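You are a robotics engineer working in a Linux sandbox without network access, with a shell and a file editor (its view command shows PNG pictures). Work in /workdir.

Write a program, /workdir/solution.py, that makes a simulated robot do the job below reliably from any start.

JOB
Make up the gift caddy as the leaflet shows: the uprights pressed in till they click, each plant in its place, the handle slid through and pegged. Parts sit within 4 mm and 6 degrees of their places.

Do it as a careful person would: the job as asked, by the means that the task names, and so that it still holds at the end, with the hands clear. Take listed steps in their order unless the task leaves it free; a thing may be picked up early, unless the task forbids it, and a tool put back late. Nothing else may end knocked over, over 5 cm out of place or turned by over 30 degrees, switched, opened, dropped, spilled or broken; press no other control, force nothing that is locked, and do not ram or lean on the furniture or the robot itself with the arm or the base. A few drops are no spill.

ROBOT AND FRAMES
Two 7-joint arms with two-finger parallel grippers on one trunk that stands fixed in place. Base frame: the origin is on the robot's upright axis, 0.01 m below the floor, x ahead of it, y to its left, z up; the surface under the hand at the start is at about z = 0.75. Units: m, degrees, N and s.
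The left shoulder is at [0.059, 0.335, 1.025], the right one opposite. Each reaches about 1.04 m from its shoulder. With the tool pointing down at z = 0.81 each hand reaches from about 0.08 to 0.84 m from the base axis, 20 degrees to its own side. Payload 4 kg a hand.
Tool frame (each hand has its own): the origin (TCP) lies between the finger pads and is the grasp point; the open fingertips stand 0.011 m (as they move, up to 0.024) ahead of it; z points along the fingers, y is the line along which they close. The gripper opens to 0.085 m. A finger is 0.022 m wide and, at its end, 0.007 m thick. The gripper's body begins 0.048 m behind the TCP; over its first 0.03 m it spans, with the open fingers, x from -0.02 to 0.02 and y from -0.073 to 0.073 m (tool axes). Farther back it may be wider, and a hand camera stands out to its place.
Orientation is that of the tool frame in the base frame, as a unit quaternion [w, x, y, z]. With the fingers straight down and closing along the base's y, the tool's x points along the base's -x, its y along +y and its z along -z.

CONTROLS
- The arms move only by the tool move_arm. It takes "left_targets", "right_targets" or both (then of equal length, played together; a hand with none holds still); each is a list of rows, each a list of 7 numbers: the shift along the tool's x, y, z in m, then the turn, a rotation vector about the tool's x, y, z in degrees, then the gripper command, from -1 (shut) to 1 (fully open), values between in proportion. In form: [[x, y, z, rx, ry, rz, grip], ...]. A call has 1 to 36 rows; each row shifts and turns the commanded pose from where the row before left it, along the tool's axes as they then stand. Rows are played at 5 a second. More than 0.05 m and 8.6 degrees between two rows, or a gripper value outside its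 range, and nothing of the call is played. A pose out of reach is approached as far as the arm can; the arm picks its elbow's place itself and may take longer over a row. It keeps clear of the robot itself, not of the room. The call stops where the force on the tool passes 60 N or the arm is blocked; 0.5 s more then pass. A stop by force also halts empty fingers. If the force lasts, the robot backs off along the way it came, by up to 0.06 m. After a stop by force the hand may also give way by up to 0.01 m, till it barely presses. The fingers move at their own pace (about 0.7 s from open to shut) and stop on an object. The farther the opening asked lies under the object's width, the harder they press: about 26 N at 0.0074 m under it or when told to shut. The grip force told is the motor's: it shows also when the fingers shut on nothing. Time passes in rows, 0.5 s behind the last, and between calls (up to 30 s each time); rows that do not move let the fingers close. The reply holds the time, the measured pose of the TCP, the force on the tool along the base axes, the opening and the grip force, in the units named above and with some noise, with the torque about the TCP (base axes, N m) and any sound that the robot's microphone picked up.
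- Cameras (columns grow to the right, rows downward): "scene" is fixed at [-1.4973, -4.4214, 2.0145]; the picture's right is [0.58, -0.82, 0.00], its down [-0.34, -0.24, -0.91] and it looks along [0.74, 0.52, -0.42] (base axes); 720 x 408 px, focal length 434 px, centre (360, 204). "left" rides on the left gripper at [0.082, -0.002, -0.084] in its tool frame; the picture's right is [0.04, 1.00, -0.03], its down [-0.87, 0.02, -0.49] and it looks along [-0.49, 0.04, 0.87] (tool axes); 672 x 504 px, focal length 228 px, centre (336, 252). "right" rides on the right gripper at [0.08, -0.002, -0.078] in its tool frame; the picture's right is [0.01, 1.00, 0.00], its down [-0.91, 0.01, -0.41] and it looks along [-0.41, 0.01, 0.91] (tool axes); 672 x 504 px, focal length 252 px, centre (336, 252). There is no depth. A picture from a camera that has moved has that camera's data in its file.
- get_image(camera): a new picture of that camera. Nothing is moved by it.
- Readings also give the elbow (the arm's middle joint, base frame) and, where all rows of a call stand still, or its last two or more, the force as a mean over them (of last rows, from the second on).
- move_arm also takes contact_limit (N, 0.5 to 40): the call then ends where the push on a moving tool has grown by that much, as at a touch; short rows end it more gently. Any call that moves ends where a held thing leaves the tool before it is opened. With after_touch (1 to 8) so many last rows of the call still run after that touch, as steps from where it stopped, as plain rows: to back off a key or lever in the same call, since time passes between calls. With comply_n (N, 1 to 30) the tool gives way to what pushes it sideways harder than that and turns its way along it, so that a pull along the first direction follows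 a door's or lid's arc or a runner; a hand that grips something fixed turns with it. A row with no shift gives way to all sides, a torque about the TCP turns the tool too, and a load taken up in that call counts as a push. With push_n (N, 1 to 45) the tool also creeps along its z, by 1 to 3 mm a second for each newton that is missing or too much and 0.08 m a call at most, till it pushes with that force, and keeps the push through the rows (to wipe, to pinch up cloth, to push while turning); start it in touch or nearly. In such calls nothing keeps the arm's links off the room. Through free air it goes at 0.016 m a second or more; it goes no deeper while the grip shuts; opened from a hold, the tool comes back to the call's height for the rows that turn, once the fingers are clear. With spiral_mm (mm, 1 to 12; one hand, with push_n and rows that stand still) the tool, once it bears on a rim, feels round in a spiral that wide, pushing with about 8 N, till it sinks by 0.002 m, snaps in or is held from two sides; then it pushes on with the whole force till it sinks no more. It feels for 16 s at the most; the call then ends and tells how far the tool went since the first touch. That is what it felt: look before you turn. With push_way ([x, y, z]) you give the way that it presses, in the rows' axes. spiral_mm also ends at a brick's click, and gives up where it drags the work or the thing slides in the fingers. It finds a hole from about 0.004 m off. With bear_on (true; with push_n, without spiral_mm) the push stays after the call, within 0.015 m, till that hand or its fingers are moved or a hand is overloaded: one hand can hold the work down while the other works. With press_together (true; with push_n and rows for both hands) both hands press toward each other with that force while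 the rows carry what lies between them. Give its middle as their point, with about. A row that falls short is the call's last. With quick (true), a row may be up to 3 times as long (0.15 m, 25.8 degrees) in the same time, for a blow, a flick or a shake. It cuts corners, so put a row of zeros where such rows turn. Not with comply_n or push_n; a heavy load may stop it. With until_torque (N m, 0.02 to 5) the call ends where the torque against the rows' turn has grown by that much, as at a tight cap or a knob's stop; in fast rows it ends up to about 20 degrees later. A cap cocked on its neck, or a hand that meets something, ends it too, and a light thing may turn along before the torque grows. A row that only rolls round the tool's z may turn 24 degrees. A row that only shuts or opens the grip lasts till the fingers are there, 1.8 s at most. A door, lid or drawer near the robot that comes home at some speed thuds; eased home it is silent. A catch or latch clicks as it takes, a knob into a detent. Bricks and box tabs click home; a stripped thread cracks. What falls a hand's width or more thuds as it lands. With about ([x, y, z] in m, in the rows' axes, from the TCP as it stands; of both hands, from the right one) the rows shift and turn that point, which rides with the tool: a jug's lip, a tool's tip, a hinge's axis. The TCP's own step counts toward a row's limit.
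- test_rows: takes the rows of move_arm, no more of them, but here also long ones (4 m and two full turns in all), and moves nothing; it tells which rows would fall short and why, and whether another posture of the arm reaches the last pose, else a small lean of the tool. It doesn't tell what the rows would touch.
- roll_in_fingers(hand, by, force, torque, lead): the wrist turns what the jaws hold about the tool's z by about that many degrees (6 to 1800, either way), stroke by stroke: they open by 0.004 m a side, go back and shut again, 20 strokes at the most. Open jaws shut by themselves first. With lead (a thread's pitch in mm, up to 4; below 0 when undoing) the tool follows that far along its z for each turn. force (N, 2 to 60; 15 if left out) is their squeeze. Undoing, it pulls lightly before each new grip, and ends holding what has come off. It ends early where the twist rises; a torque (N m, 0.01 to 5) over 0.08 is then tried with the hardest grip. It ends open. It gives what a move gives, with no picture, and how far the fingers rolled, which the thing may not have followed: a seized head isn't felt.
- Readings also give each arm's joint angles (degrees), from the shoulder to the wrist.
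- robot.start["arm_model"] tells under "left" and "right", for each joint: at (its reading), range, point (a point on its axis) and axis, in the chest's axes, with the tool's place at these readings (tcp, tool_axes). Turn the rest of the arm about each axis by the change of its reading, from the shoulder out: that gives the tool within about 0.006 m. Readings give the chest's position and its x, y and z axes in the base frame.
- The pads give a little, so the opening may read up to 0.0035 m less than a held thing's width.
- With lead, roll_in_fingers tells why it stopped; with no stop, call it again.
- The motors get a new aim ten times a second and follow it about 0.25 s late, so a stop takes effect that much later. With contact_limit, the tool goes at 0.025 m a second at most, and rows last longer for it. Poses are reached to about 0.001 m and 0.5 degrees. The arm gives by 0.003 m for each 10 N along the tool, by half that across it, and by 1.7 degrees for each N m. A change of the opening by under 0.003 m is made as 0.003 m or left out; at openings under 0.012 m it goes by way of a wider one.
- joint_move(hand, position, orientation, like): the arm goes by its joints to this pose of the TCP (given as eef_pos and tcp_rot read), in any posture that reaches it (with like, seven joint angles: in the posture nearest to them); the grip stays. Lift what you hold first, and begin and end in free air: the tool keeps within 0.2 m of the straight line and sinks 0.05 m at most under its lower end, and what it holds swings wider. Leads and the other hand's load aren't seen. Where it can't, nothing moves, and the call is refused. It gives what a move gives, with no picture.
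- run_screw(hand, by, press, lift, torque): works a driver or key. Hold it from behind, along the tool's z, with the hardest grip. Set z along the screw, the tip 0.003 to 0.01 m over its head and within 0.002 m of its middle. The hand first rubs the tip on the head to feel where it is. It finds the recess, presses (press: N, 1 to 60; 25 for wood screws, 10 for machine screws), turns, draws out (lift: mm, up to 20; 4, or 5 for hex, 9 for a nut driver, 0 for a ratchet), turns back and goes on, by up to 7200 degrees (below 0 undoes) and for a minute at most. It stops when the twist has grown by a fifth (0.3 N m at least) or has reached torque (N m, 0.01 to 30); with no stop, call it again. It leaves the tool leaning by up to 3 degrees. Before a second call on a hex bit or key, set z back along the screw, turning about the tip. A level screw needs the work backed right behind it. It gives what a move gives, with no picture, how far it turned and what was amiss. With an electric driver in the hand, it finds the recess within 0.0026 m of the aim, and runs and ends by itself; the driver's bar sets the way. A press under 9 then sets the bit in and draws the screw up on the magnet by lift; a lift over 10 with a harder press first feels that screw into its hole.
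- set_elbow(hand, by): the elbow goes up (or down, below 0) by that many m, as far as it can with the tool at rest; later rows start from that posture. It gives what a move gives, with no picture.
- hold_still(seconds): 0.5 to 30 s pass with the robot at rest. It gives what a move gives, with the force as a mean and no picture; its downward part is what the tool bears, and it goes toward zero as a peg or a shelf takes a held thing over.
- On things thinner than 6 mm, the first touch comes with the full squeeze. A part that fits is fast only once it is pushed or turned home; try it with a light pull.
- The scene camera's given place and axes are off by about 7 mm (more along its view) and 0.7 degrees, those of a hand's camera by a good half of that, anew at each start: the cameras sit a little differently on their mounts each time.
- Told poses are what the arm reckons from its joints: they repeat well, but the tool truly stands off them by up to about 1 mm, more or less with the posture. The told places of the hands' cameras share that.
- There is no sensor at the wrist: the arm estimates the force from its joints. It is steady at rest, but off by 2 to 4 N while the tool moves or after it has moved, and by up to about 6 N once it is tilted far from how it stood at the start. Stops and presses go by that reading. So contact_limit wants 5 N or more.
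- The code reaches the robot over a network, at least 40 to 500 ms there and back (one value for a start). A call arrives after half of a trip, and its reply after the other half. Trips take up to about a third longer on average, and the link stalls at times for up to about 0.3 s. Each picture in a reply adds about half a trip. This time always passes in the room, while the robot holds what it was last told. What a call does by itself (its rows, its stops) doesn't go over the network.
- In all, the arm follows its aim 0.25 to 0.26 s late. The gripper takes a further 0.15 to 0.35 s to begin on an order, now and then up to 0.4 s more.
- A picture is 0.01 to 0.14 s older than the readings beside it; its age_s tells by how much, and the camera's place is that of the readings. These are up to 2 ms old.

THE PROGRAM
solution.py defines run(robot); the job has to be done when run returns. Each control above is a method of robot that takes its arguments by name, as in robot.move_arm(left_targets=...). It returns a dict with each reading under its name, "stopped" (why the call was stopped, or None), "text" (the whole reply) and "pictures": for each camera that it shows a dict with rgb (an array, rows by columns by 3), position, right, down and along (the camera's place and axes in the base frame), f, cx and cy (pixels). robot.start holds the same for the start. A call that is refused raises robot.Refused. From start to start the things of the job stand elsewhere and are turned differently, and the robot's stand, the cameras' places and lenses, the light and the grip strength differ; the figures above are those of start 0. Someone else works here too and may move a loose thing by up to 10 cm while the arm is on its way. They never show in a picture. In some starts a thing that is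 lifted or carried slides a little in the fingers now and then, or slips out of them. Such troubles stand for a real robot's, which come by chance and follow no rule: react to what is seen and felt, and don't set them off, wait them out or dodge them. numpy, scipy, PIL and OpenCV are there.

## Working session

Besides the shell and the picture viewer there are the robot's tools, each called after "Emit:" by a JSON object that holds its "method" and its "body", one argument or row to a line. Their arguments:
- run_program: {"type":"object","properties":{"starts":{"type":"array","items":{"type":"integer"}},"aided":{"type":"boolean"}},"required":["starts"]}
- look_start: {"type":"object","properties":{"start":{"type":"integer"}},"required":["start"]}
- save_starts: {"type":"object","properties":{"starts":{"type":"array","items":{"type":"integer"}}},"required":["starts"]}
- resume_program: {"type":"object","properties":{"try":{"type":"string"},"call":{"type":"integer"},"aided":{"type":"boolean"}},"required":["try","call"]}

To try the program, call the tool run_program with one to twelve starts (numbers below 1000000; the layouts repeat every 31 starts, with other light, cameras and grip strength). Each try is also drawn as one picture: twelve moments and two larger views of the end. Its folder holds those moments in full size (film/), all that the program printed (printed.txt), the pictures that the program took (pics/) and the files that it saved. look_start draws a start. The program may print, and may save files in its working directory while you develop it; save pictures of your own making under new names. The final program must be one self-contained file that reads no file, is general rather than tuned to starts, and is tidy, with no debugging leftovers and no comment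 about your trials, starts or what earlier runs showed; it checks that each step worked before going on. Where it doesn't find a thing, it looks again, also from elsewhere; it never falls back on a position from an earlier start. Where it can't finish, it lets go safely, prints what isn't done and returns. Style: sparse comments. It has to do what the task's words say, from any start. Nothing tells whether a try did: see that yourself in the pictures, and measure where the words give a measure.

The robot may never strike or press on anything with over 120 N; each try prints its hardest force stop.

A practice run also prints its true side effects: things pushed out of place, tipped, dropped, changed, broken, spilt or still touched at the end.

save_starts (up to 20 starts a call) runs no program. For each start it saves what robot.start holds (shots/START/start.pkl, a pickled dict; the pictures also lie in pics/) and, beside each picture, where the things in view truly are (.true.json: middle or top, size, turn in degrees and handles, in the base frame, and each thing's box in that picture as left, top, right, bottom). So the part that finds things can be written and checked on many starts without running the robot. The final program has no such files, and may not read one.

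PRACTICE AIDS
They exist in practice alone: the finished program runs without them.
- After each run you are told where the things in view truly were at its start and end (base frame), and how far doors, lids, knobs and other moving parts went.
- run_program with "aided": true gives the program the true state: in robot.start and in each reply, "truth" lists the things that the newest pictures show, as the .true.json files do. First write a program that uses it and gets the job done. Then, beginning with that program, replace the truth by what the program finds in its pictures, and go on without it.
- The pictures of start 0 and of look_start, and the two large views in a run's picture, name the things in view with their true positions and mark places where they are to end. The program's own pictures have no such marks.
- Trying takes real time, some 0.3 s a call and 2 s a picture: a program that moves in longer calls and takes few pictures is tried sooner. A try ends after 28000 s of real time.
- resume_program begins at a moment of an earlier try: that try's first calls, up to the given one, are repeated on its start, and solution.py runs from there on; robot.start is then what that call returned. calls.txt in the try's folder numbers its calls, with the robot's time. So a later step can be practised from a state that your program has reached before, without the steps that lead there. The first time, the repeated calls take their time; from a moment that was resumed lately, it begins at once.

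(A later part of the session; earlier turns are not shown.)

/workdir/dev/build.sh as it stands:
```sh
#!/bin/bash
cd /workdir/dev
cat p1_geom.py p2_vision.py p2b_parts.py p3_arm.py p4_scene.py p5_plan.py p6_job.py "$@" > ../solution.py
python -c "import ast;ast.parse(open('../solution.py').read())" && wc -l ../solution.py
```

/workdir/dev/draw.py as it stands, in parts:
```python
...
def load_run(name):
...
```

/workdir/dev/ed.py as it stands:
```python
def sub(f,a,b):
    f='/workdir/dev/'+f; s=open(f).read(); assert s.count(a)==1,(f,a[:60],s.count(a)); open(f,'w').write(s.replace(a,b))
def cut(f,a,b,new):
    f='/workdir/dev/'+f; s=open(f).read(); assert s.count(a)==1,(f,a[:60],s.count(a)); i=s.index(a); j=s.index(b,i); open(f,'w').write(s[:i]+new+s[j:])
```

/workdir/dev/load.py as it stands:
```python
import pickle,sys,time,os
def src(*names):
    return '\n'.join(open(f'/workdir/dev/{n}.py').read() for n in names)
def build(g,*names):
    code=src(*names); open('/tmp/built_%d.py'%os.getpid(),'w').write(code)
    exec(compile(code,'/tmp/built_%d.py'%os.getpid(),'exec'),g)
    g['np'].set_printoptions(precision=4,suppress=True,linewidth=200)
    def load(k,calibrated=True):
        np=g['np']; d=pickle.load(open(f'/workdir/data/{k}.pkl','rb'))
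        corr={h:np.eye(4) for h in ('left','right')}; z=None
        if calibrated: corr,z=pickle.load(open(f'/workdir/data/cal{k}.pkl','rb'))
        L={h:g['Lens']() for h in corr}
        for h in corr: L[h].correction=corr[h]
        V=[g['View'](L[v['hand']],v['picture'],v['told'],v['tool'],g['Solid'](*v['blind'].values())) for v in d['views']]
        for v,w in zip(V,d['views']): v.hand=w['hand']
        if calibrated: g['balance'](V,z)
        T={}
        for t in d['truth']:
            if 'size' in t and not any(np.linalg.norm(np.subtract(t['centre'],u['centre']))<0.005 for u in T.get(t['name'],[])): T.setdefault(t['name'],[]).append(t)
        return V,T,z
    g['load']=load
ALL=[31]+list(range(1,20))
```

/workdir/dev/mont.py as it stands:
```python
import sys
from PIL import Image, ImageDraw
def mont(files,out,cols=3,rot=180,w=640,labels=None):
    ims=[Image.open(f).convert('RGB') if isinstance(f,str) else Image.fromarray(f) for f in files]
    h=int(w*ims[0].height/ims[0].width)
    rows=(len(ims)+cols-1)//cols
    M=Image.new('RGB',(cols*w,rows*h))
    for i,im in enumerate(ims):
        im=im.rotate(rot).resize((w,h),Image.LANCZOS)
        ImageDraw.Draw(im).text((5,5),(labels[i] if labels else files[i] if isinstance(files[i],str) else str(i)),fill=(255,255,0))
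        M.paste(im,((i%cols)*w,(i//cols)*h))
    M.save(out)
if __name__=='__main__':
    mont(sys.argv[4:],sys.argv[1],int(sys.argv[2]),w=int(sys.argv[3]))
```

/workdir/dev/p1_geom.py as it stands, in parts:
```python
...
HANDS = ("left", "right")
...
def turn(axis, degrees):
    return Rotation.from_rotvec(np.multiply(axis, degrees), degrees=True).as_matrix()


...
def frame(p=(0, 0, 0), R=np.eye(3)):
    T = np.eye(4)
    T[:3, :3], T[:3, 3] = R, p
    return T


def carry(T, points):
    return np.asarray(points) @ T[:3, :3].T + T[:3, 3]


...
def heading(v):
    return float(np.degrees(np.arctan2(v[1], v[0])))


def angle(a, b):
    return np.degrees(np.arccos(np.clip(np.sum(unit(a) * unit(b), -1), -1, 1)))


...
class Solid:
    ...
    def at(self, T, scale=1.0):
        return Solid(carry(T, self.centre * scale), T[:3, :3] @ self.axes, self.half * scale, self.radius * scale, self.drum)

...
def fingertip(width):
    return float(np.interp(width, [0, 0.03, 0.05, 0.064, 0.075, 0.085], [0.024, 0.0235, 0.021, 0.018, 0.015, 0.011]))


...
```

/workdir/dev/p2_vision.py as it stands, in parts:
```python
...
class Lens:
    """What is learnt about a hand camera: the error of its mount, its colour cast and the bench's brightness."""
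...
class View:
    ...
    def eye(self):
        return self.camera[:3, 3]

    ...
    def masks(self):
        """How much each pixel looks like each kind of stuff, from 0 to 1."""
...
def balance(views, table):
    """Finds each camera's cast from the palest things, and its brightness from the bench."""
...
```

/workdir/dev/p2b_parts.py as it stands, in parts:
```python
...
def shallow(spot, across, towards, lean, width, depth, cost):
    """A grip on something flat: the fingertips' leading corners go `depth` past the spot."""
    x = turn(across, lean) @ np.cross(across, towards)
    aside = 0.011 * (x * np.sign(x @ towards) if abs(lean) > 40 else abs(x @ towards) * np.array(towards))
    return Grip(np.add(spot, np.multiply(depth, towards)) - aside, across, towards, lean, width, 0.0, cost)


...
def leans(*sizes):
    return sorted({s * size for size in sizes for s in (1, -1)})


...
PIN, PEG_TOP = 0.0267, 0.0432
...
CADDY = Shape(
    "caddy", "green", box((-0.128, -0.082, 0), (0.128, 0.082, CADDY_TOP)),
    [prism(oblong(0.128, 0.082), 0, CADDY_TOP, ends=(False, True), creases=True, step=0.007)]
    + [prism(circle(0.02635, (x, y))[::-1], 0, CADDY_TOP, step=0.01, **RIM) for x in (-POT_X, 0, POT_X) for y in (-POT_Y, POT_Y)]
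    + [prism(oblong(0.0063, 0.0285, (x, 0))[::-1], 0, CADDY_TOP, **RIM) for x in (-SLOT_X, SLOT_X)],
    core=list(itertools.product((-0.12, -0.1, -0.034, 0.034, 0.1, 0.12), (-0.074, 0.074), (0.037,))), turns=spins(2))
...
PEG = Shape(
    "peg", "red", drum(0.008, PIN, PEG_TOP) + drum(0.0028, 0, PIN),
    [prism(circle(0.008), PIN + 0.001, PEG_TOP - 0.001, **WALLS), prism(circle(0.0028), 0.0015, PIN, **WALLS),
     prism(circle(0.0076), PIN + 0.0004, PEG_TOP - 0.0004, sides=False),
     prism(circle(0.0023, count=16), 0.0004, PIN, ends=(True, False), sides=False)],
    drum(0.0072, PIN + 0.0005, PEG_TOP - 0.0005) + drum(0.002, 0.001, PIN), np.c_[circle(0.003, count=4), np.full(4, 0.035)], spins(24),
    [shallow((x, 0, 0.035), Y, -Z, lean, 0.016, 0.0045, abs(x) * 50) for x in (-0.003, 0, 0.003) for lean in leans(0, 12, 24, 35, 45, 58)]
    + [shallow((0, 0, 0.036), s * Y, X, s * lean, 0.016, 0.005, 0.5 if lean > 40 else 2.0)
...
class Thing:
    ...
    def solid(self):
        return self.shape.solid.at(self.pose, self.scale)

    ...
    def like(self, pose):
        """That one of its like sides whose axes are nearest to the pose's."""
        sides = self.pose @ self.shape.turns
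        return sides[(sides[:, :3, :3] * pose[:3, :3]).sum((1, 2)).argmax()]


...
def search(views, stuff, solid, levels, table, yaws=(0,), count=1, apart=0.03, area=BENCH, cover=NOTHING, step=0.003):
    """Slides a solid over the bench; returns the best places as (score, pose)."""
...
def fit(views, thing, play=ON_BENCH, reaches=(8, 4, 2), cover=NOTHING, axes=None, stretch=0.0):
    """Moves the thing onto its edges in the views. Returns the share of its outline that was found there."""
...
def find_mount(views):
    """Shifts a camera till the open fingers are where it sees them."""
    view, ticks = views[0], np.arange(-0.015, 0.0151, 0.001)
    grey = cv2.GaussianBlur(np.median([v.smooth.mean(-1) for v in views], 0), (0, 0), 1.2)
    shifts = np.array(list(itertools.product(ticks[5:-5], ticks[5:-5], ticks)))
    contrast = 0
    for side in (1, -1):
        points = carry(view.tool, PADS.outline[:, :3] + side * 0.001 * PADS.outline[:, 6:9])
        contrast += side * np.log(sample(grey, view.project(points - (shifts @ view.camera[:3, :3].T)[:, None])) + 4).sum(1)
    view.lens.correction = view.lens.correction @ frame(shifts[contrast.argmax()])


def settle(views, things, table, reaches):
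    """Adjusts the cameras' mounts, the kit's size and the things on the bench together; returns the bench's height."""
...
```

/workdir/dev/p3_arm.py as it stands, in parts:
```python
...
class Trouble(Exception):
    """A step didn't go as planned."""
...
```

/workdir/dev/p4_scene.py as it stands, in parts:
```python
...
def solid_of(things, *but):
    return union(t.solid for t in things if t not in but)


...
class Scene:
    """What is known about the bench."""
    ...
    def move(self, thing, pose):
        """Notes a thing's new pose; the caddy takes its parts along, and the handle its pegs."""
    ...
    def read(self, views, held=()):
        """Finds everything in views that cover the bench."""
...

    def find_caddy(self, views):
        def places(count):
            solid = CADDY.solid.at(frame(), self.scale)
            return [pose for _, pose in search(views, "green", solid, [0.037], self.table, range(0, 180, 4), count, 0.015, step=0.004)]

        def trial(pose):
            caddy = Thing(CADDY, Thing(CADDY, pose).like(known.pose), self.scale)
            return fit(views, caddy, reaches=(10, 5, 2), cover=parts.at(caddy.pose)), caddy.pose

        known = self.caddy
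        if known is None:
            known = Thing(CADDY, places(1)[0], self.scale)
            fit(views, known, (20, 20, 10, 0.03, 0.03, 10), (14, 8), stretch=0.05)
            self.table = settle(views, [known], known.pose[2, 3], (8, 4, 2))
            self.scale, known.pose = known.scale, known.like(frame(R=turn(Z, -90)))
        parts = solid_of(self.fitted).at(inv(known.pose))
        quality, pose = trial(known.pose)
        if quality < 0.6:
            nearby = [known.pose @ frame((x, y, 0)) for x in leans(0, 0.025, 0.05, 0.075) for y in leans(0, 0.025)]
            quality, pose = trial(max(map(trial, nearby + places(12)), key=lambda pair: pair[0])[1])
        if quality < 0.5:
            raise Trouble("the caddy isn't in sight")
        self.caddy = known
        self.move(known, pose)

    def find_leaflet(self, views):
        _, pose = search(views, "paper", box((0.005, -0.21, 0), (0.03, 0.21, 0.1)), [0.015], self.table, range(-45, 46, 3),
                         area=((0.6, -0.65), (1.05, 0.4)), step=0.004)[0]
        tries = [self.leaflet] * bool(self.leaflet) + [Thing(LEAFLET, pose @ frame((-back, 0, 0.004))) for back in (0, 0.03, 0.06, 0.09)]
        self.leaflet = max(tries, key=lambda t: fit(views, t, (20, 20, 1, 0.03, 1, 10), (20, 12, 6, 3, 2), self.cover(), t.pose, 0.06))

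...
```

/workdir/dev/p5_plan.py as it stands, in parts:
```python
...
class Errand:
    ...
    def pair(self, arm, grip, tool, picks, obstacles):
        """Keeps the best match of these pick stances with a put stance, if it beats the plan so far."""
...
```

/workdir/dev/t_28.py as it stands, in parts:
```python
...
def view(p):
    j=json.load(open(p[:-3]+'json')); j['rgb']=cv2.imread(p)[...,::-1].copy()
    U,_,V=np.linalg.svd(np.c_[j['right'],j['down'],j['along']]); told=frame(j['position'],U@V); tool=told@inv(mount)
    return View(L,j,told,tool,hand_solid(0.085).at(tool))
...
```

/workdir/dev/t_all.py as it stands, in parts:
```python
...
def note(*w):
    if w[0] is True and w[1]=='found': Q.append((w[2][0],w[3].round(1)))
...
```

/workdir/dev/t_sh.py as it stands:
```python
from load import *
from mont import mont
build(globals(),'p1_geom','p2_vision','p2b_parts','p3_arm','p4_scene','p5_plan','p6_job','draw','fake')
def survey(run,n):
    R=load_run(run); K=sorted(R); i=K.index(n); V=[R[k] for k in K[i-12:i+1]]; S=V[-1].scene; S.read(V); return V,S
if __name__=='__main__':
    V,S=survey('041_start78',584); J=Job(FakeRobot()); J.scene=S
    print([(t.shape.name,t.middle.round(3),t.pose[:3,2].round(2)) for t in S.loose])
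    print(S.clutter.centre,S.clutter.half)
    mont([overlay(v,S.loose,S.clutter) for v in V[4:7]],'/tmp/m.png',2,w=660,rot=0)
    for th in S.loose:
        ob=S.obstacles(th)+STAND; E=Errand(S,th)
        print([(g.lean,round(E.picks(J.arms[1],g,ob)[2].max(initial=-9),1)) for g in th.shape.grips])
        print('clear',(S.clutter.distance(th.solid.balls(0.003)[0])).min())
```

```bash
cd /workdir/dev && cat t_all.py two.sh | cut -c1-250; cat > t_51.py <<'E'
from t_sh import *
R=load_run('051_start51'); K=sorted(R)
for i in (0,13,26):
    V=[R[k] for k in K[i:i+13]]; L={h:Lens() for h in HANDS}
    for v in V: v.lens=L[v.d['hand']]
    S=Scene(); balance(V,S.table)
    for l in L.values(): find_mount([v for v in V if v.lens is l]); print(l.cast,l.correction[:3,3])
    for sc,pose in search(V,"green",CADDY.solid,[0.037],S.table,range(0,180,4),3,0.015,step=0.004): print(round(sc,2),pose[:2,3],heading(pose[:3,0]))
    if i==0:
        T=[np.hstack([V[k].rgb[...,::-1],np.dstack([V[k].masks[m] for m in ('bench','green','wood')])*255]) for k in (1,11)]
        cv2.imwrite('/tmp/m.png',cv2.resize(np.vstack(T).astype(np.uint8),None,fx=0.7,fy=0.7,interpolation=cv2.INTER_AREA))
print(R[K[-1]].scene.scale,R[K[-1]].scene.table)
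E
python t_51.py
```

```text
from load import *
import glob,re,time
build(globals(),'p1_geom','p2_vision','p2b_parts','p3_arm','p4_scene','draw')
Q=[]
def note(*w):
    if w[0] is True and w[1]=='found': Q.append((w[2][0],w[3].round(1)))
NAME={'upright':'handle upright','handle':'handle bar','peg':'handle peg','caddy':'plant caddy','white heather':'mini heather','purple heather':'mini heather','red cyclamen':'mini cyclamen'}
mode=sys.argv[2]
for f in sorted(sum((glob.glob('/workdir/runs/%s*/log.txt'%a) for a in sys.argv[3:]),[]))[int(sys.argv[1])::2]:
    run=f.split('/')[3]; L=open(f).read().splitlines()
    ns=sorted({int(l.split()[0]) for l in L if ' stray ' in l})[:3] if mode=='stray' else [0]
    if not ns: continue
    R=load_run(run); K=sorted(R)
    for n in ns:
        i=K.index(n) if n else 12; V=[R[k] for k in K[i-12:i+1]]; S=V[-1].scene; t0=time.time(); Q.clear()
        if not n:
            Ls={h:Lens() for h in HANDS}
            for v in V: v.lens=Ls[v.d['hand']]
        TR=[t for v in V for t in v.d['truth'] if 'centre' in t]
        try: S.read(V)
        except Trouble as e: print(run,n,e); continue
        E=[(min([dist(u['centre'],t.middle) for u in TR if u['name']==NAME[t.shape.name]]+[9])*1000,t) for t in S.things]
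        H=[u for u in TR if u['name']=='parts holder']
        print(run,n,'missing',S.wanted(UPRIGHT,BAR,PEG,*PLANTS),'kinds',[S.wanted(p) for p in PLANTS],'worst %.0f'%max(e for e,t in E),[(t.shape.name[:3],round(e)) for e,t in E if t.pose[2,2]<.95 and t.shape is not BAR],*[(k,q[0] if n else q[:7]) for
        for v in V: [v.__dict__.pop(k,0) for k in ('masks','smooth','clear')]
    del R
#!/bin/bash
export OMP_NUM_THREADS=1 OPENBLAS_NUM_THREADS=1
cd /workdir/dev; s=$1; shift; python $s 0 "$@" > /tmp/a0 2>&1 & python $s 1 "$@" > /tmp/a1 2>&1; wait; cat /tmp/a0 /tmp/a1 | sed 's/np.float64//g; s/array//g'
[ 0.0642 -0.0364  4.5548] [ 0.001  0.002 -0.002]
[ 0.085  -0.0557  4.5557] [-0.002  0.002  0.002]
0.48 [ 0.628 -0.19 ] 108.0
0.48 [ 0.636 -0.214] 108.0
0.48 [ 0.64 -0.23] 108.0
[ 0.0566 -0.0333  4.5476] [ 0.001  0.002 -0.002]
[ 0.0914 -0.0556  4.53  ] [-0.002  0.002  0.002]
0.48 [ 0.628 -0.19 ] 108.0
0.48 [ 0.636 -0.214] 108.0
0.48 [ 0.64 -0.23] 108.0
[ 0.0554 -0.0347  4.5253] [ 0.001  0.002 -0.002]
[ 0.0741 -0.0562  4.5245] [-0.002  0.002  0.002]
0.48 [ 0.628 -0.182] 104.0
0.48 [ 0.632 -0.198] 104.0
0.48 [ 0.636 -0.214] 108.0
1.0808535924529177 0.7500568944662096
```

View /tmp/m.png

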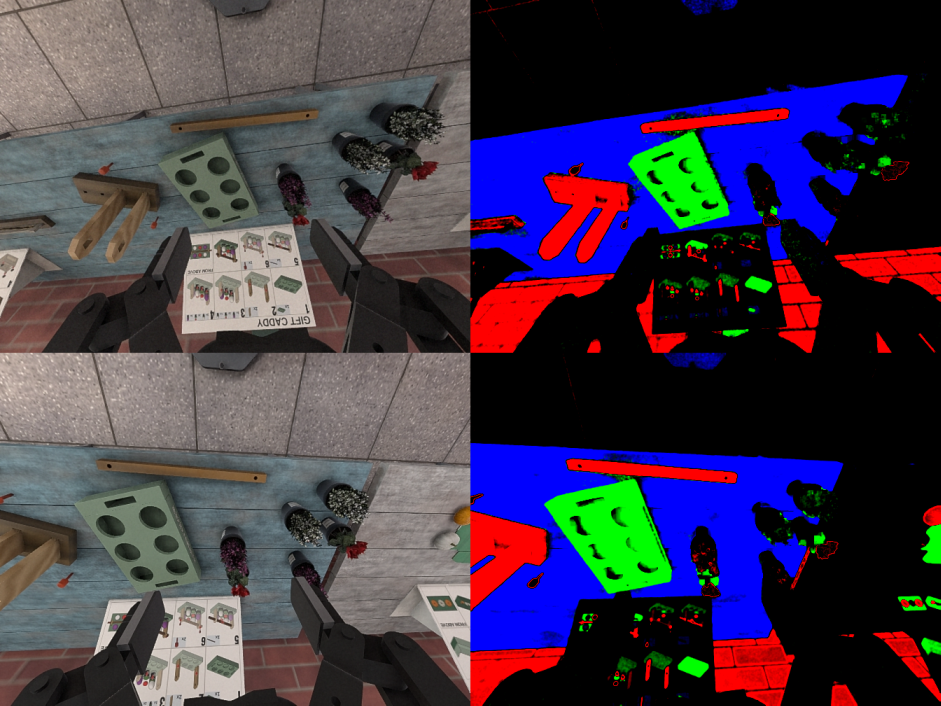

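```bash
cd /workdir/dev && python - <<'E'
from ed import sub, cut
s=open('p4_scene.py').read()
a=s.index('    def find_caddy(self, views):'); b=s.index('    def find_leaflet(')
new='''    def find_caddy(self, views):
        def guesses(scale, count):
            found = search(views, "green", CADDY.solid.at(frame(), scale), [0.037], self.table, range(0, 180, 4), count, 0.015, step=0.004)
            return [(score, Thing(CADDY, pose, scale)) for score, pose in found]

        def trial(pose):
            caddy = Thing(CADDY, Thing(CADDY, pose).like(known.pose), known.scale)
            return fit(views, caddy, reaches=(10, 5, 2), cover=parts.at(caddy.pose)), caddy.pose

        known, table = self.caddy, self.table
        if known is None:
            _, known = max((guesses(scale, 1)[0] for scale in np.linspace(0.9, 1.14, 7)), key=lambda pair: pair[0])
            fit(views, known, (20, 20, 10, 0.03, 0.03, 10), (14, 8), stretch=0.05)
            table = settle(views, [known], known.pose[2, 3], (8, 4, 2))
            known.pose = known.like(frame(R=turn(Z, -90)))
        parts = solid_of(self.fitted).at(inv(known.pose))
        quality, pose = trial(known.pose)
        if quality < 0.6 and self.caddy:
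            nearby = [known.pose @ frame((x, y, 0)) for x in leans(0, 0.025, 0.05, 0.075) for y in leans(0, 0.025)]
            elsewhere = [caddy.pose for _, caddy in guesses(self.scale, 12)]
            quality, pose = trial(max(map(trial, nearby + elsewhere), key=lambda pair: pair[0])[1])
        note(True, "found", "caddy", np.array([quality * 10]))
        if quality < 0.5:
            raise Trouble("the caddy isn't in sight")
        self.caddy, self.table, self.scale = known, table, known.scale
        self.move(known, pose)

'''
open('p4_scene.py','w').write(s[:a]+new+s[b:])
sub('p2b_parts.py','''    view, ticks = views[0], np.arange(-0.015, 0.0151, 0.001)
''','''    view, ticks = views[0], np.arange(-0.015, 0.0151, 0.001)
    view.lens.correction = np.eye(4)
''')
sub('p2b_parts.py','view.lens.correction = view.lens.correction @ frame(shifts[contrast.argmax()])','view.lens.correction = frame(shifts[contrast.argmax()])')
E
timeout 570 ./two.sh t_all.py first 051 050_start55 047 | cut -c1-175
```

```text
047_start100 0 missing 0 kinds [0, 0, 0] worst 4 [] ('c', ([8.9])) ('p', ([8.4, 7.9, 7.5, 7.4, 7.4, 7.4])) ('r', ([7.4, 7. ])) clutter 2 [-14] t18
047_start102 0 missing 0 kinds [0, 0, 0] worst 2 [] ('c', ([9.1])) ('p', ([7.4, 6.8, 6.8, 6.7, 6.5, 5.7])) ('r', ([8. , 7.7])) clutter 2 [-14] t18
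047_start104 0 missing 0 kinds [0, 0, 0] worst 2 [] ('c', ([9.5])) ('p', ([8.5, 8.3, 8.1, 7.7, 7.5, 7.2])) ('r', ([8. , 7.4])) clutter 2 [-13] t16
047_start106 0 missing 0 kinds [0, 0, 0] worst 2 [] ('c', ([9.5])) ('p', ([8.3, 7.8, 7.7, 7.7, 7.6, 7.2])) ('r', ([8.1, 7.4])) clutter 2 [-13] t16
047_start108 0 missing 0 kinds [0, 0, 0] worst 1 [] ('c', ([9.5])) ('p', ([8.8, 8.5, 8.4, 8.3, 7.6, 7.5])) ('r', ([7.8, 7.3])) clutter 2 [-13] t17
047_start98 0 missing 0 kinds [0, 0, 0] worst 1 [] ('c', ([9.3])) ('p', ([7.9, 7.9, 7.8, 7.3, 7.2, 6.5])) ('r', ([7. , 6.6])) clutter 3 [-14] t21
050_start55 0 missing 0 kinds [0, 0, 0] worst 1 [] ('c', ([9.6])) ('p', ([8.7, 8.6, 8.5, 8.3, 7.9, 7.7])) ('r', ([7.4, 6.7])) clutter 3 [-13] t20
051_start28 0 missing 0 kinds [0, 0, 0] worst 4 [] ('c', ([9.1])) ('p', ([6. , 5.7, 5.5, 5.4, 5.3, 4.9])) ('r', ([7.8, 7.5])) clutter 2 [-12] t17
051_start56 0 missing 0 kinds [0, 0, 0] worst 2 [] ('c', ([9.2])) ('p', ([8.8, 8.5, 7.8, 7.7, 7.5, 6.7])) ('r', ([7.1, 6.9])) clutter 2 [-14] t17
051_start58 0 missing 0 kinds [0, 0, 0] worst 2 [] ('c', ([9.])) ('p', ([8.6, 7.7, 7.6, 7.4, 7.3, 7.3])) ('r', ([7.6, 7.2])) clutter 2 [-12] t14
051_start60 0 missing 0 kinds [0, 0, 0] worst 3 [] ('c', ([9.1])) ('p', ([8.4, 7.6, 7.5, 7.4, 7.1, 6.9])) ('r', ([7. , 6.7])) clutter 2 [-12] t19
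047_start101 0 missing 0 kinds [0, 0, 0] worst 2 [] ('c', ([9.3])) ('p', ([8. , 7.6, 7.5, 7.4, 7.3, 7.1])) ('r', ([7.5, 7.2])) clutter 2 [-13] t19
047_start103 0 missing 0 kinds [0, 0, 0] worst 1 [] ('c', ([9.4])) ('p', ([8.6, 8.1, 7.9, 7.9, 7.9, 7.3])) ('r', ([7.8, 7.4])) clutter 3 [-13] t19
047_start105 0 missing 0 kinds [0, 0, 0] worst 2 [] ('c', ([9.7])) ('p', ([8.3, 8.1, 7.5, 7.5, 7.5, 7.1])) ('r', ([8.1, 6.7])) clutter 2 [-12] t19
047_start107 0 missing 0 kinds [0, 0, 0] worst 2 [] ('c', ([9.7])) ('p', ([8.5, 8.2, 8. , 8. , 7.5, 6.5])) ('r', ([6.8, 6.1])) clutter 2 [-14] t17
047_start97 0 missing 0 kinds [0, 0, 0] worst 2 [] ('c', ([9.3])) ('p', ([8.1, 7.4, 7.3, 7.2, 7. , 6.8])) ('r', ([6.8, 6.7])) clutter 2 [-12] t19
047_start99 0 missing 0 kinds [0, 0, 0] worst 2 [] ('c', ([9.2])) ('p', ([7.4, 6.8, 6.8, 6.4, 6.4, 6.3])) ('r', ([8. , 7.4])) clutter 2 [-14] t18
051_start20 0 missing 0 kinds [0, 0, 0] worst 2 [] ('c', ([9.3])) ('p', ([8.4, 8.3, 7.7, 7.6, 7.4, 7.2])) ('r', ([7.1, 6.7])) clutter 2 [-13] t17
051_start51 0 missing 0 kinds [0, 0, 0] worst 1 [] ('c', ([9.5])) ('p', ([8.9, 8.6, 8.6, 8.2, 8.2, 8. ])) ('r', ([7.9, 7.7])) clutter 2 [-14] t16
051_start57 0 missing 0 kinds [0, 0, 0] worst 2 [] ('c', ([8.9])) ('p', ([7.5, 7. , 7. , 6.8, 6.8, 6.6])) ('r', ([7.9, 7.2])) clutter 2 [-11] t14
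051_start59 0 missing 0 kinds [0, 0, 0] worst 3 [] ('c', ([9.4])) ('p', ([7.9, 7.8, 7.5, 7.4, 7.4, 6.9])) ('r', ([8.4, 8. ])) clutter 3 [-14] t14
```

```bash
cd /workdir/dev && python - <<'E'
from ed import sub
sub('p4_scene.py','''        if quality < 0.5:
            raise Trouble("the caddy''','''        if quality < (0.5 if self.caddy else 0.65):
            raise Trouble("the caddy''')
import glob,re,collections
C=collections.defaultdict(list)
for f in sorted(glob.glob('/workdir/runs/0[345]*/log.txt')):
    if int(f.split('/')[3][:3])<33: continue
    for blk in open(f).read().split(' PLAN ')[1:]:
        m=re.match(r'(\w+) peg .* lean (-?\d+) ',blk)
        if m and ' grip ' in blk:
            bad=re.search(r"TROUBLE (the peg slipped|the fingers didn't close on the peg|the peg didn't hold|the peg has turned)",blk)
            C[abs(int(m[2]))].append(bad and f.split('/')[3]+bad[1][-8:])
for k in sorted(C): print(k,len(C[k]),[b for b in C[k] if b])
E
python - <<'E'
import sys; sys.path.insert(0,'/workdir/dev')
from load import *
build(globals(),'p1_geom','p2_vision','p2b_parts')
for g in PEG.grips:
    if g.towards[2]==-1 and g.axes[0,2]>=0:
        T=inv(g.pose(1.0)); P=carry(T,[(0,0,PEG_TOP),(0,0,0.035),(0,0,PIN)]); P[:,2]-=fingertip(0.016)
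        print(round(float(angle(g.axes[:,2],-Z))),round(g.cost,2),(P[:,[0,2]]*1000).round(1).tolist())
E
```

```text
0 45 ['047_start98 slipped']
12 24 []
24 15 []
25 1 []
35 18 ['041_start78 slipped', '045_start78 slipped', '046_start80 slipped', '050_start28 the peg']
45 30 []
58 6 []
0 0.0 [[0.0, -12.7], [0.0, -4.5], [0.0, 3.8]]
0 0.15 [[-3.0, -12.7], [-3.0, -4.5], [-3.0, 3.8]]
0 0.15 [[3.0, -12.7], [3.0, -4.5], [3.0, 3.8]]
12 0.2 [[-2.2, -10.2], [-0.5, -2.2], [1.3, 6.0]]
12 0.35 [[-5.1, -9.6], [-3.4, -1.5], [-1.7, 6.6]]
12 0.35 [[0.8, -10.8], [2.5, -2.8], [4.2, 5.3]]
24 0.4 [[-3.3, -7.5], [-0.0, -0.0], [3.4, 7.6]]
24 0.55 [[-6.1, -6.3], [-2.8, 1.2], [0.6, 8.8]]
24 0.55 [[-0.6, -8.7], [2.7, -1.2], [6.1, 6.3]]
35 0.58 [[-3.7, -5.2], [1.0, 1.5], [5.8, 8.3]]
35 0.73 [[-6.1, -3.5], [-1.4, 3.2], [3.3, 10.0]]
35 0.73 [[-1.2, -7.0], [3.5, -0.2], [8.3, 6.6]]
45 0.75 [[2.0, -9.0], [7.8, -3.2], [13.7, 2.7]]
45 0.9 [[-0.1, -6.9], [5.7, -1.1], [11.6, 4.8]]
45 0.9 [[4.1, -11.1], [9.9, -5.3], [15.8, 0.6]]
58 0.97 [[0.2, -6.7], [7.2, -2.4], [14.2, 2.0]]
58 1.12 [[-1.4, -4.2], [5.6, 0.2], [12.6, 4.6]]
58 1.12 [[1.8, -9.3], [8.8, -4.9], [15.8, -0.5]]
```

```bash
cd /workdir/dev && python - <<'E'
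from ed import sub
sub('p2b_parts.py','if abs(lean) > 40 else abs(x @ towards)','if abs(lean) > 36 else abs(x @ towards)')
sub('p2b_parts.py','for lean in leans(0, 12, 24, 35, 45, 58)]','for lean in leans(0, 12, 23, 37, 45, 58)]')
E
./build.sh debug.py
```

```text
2341 ../solution.py
```

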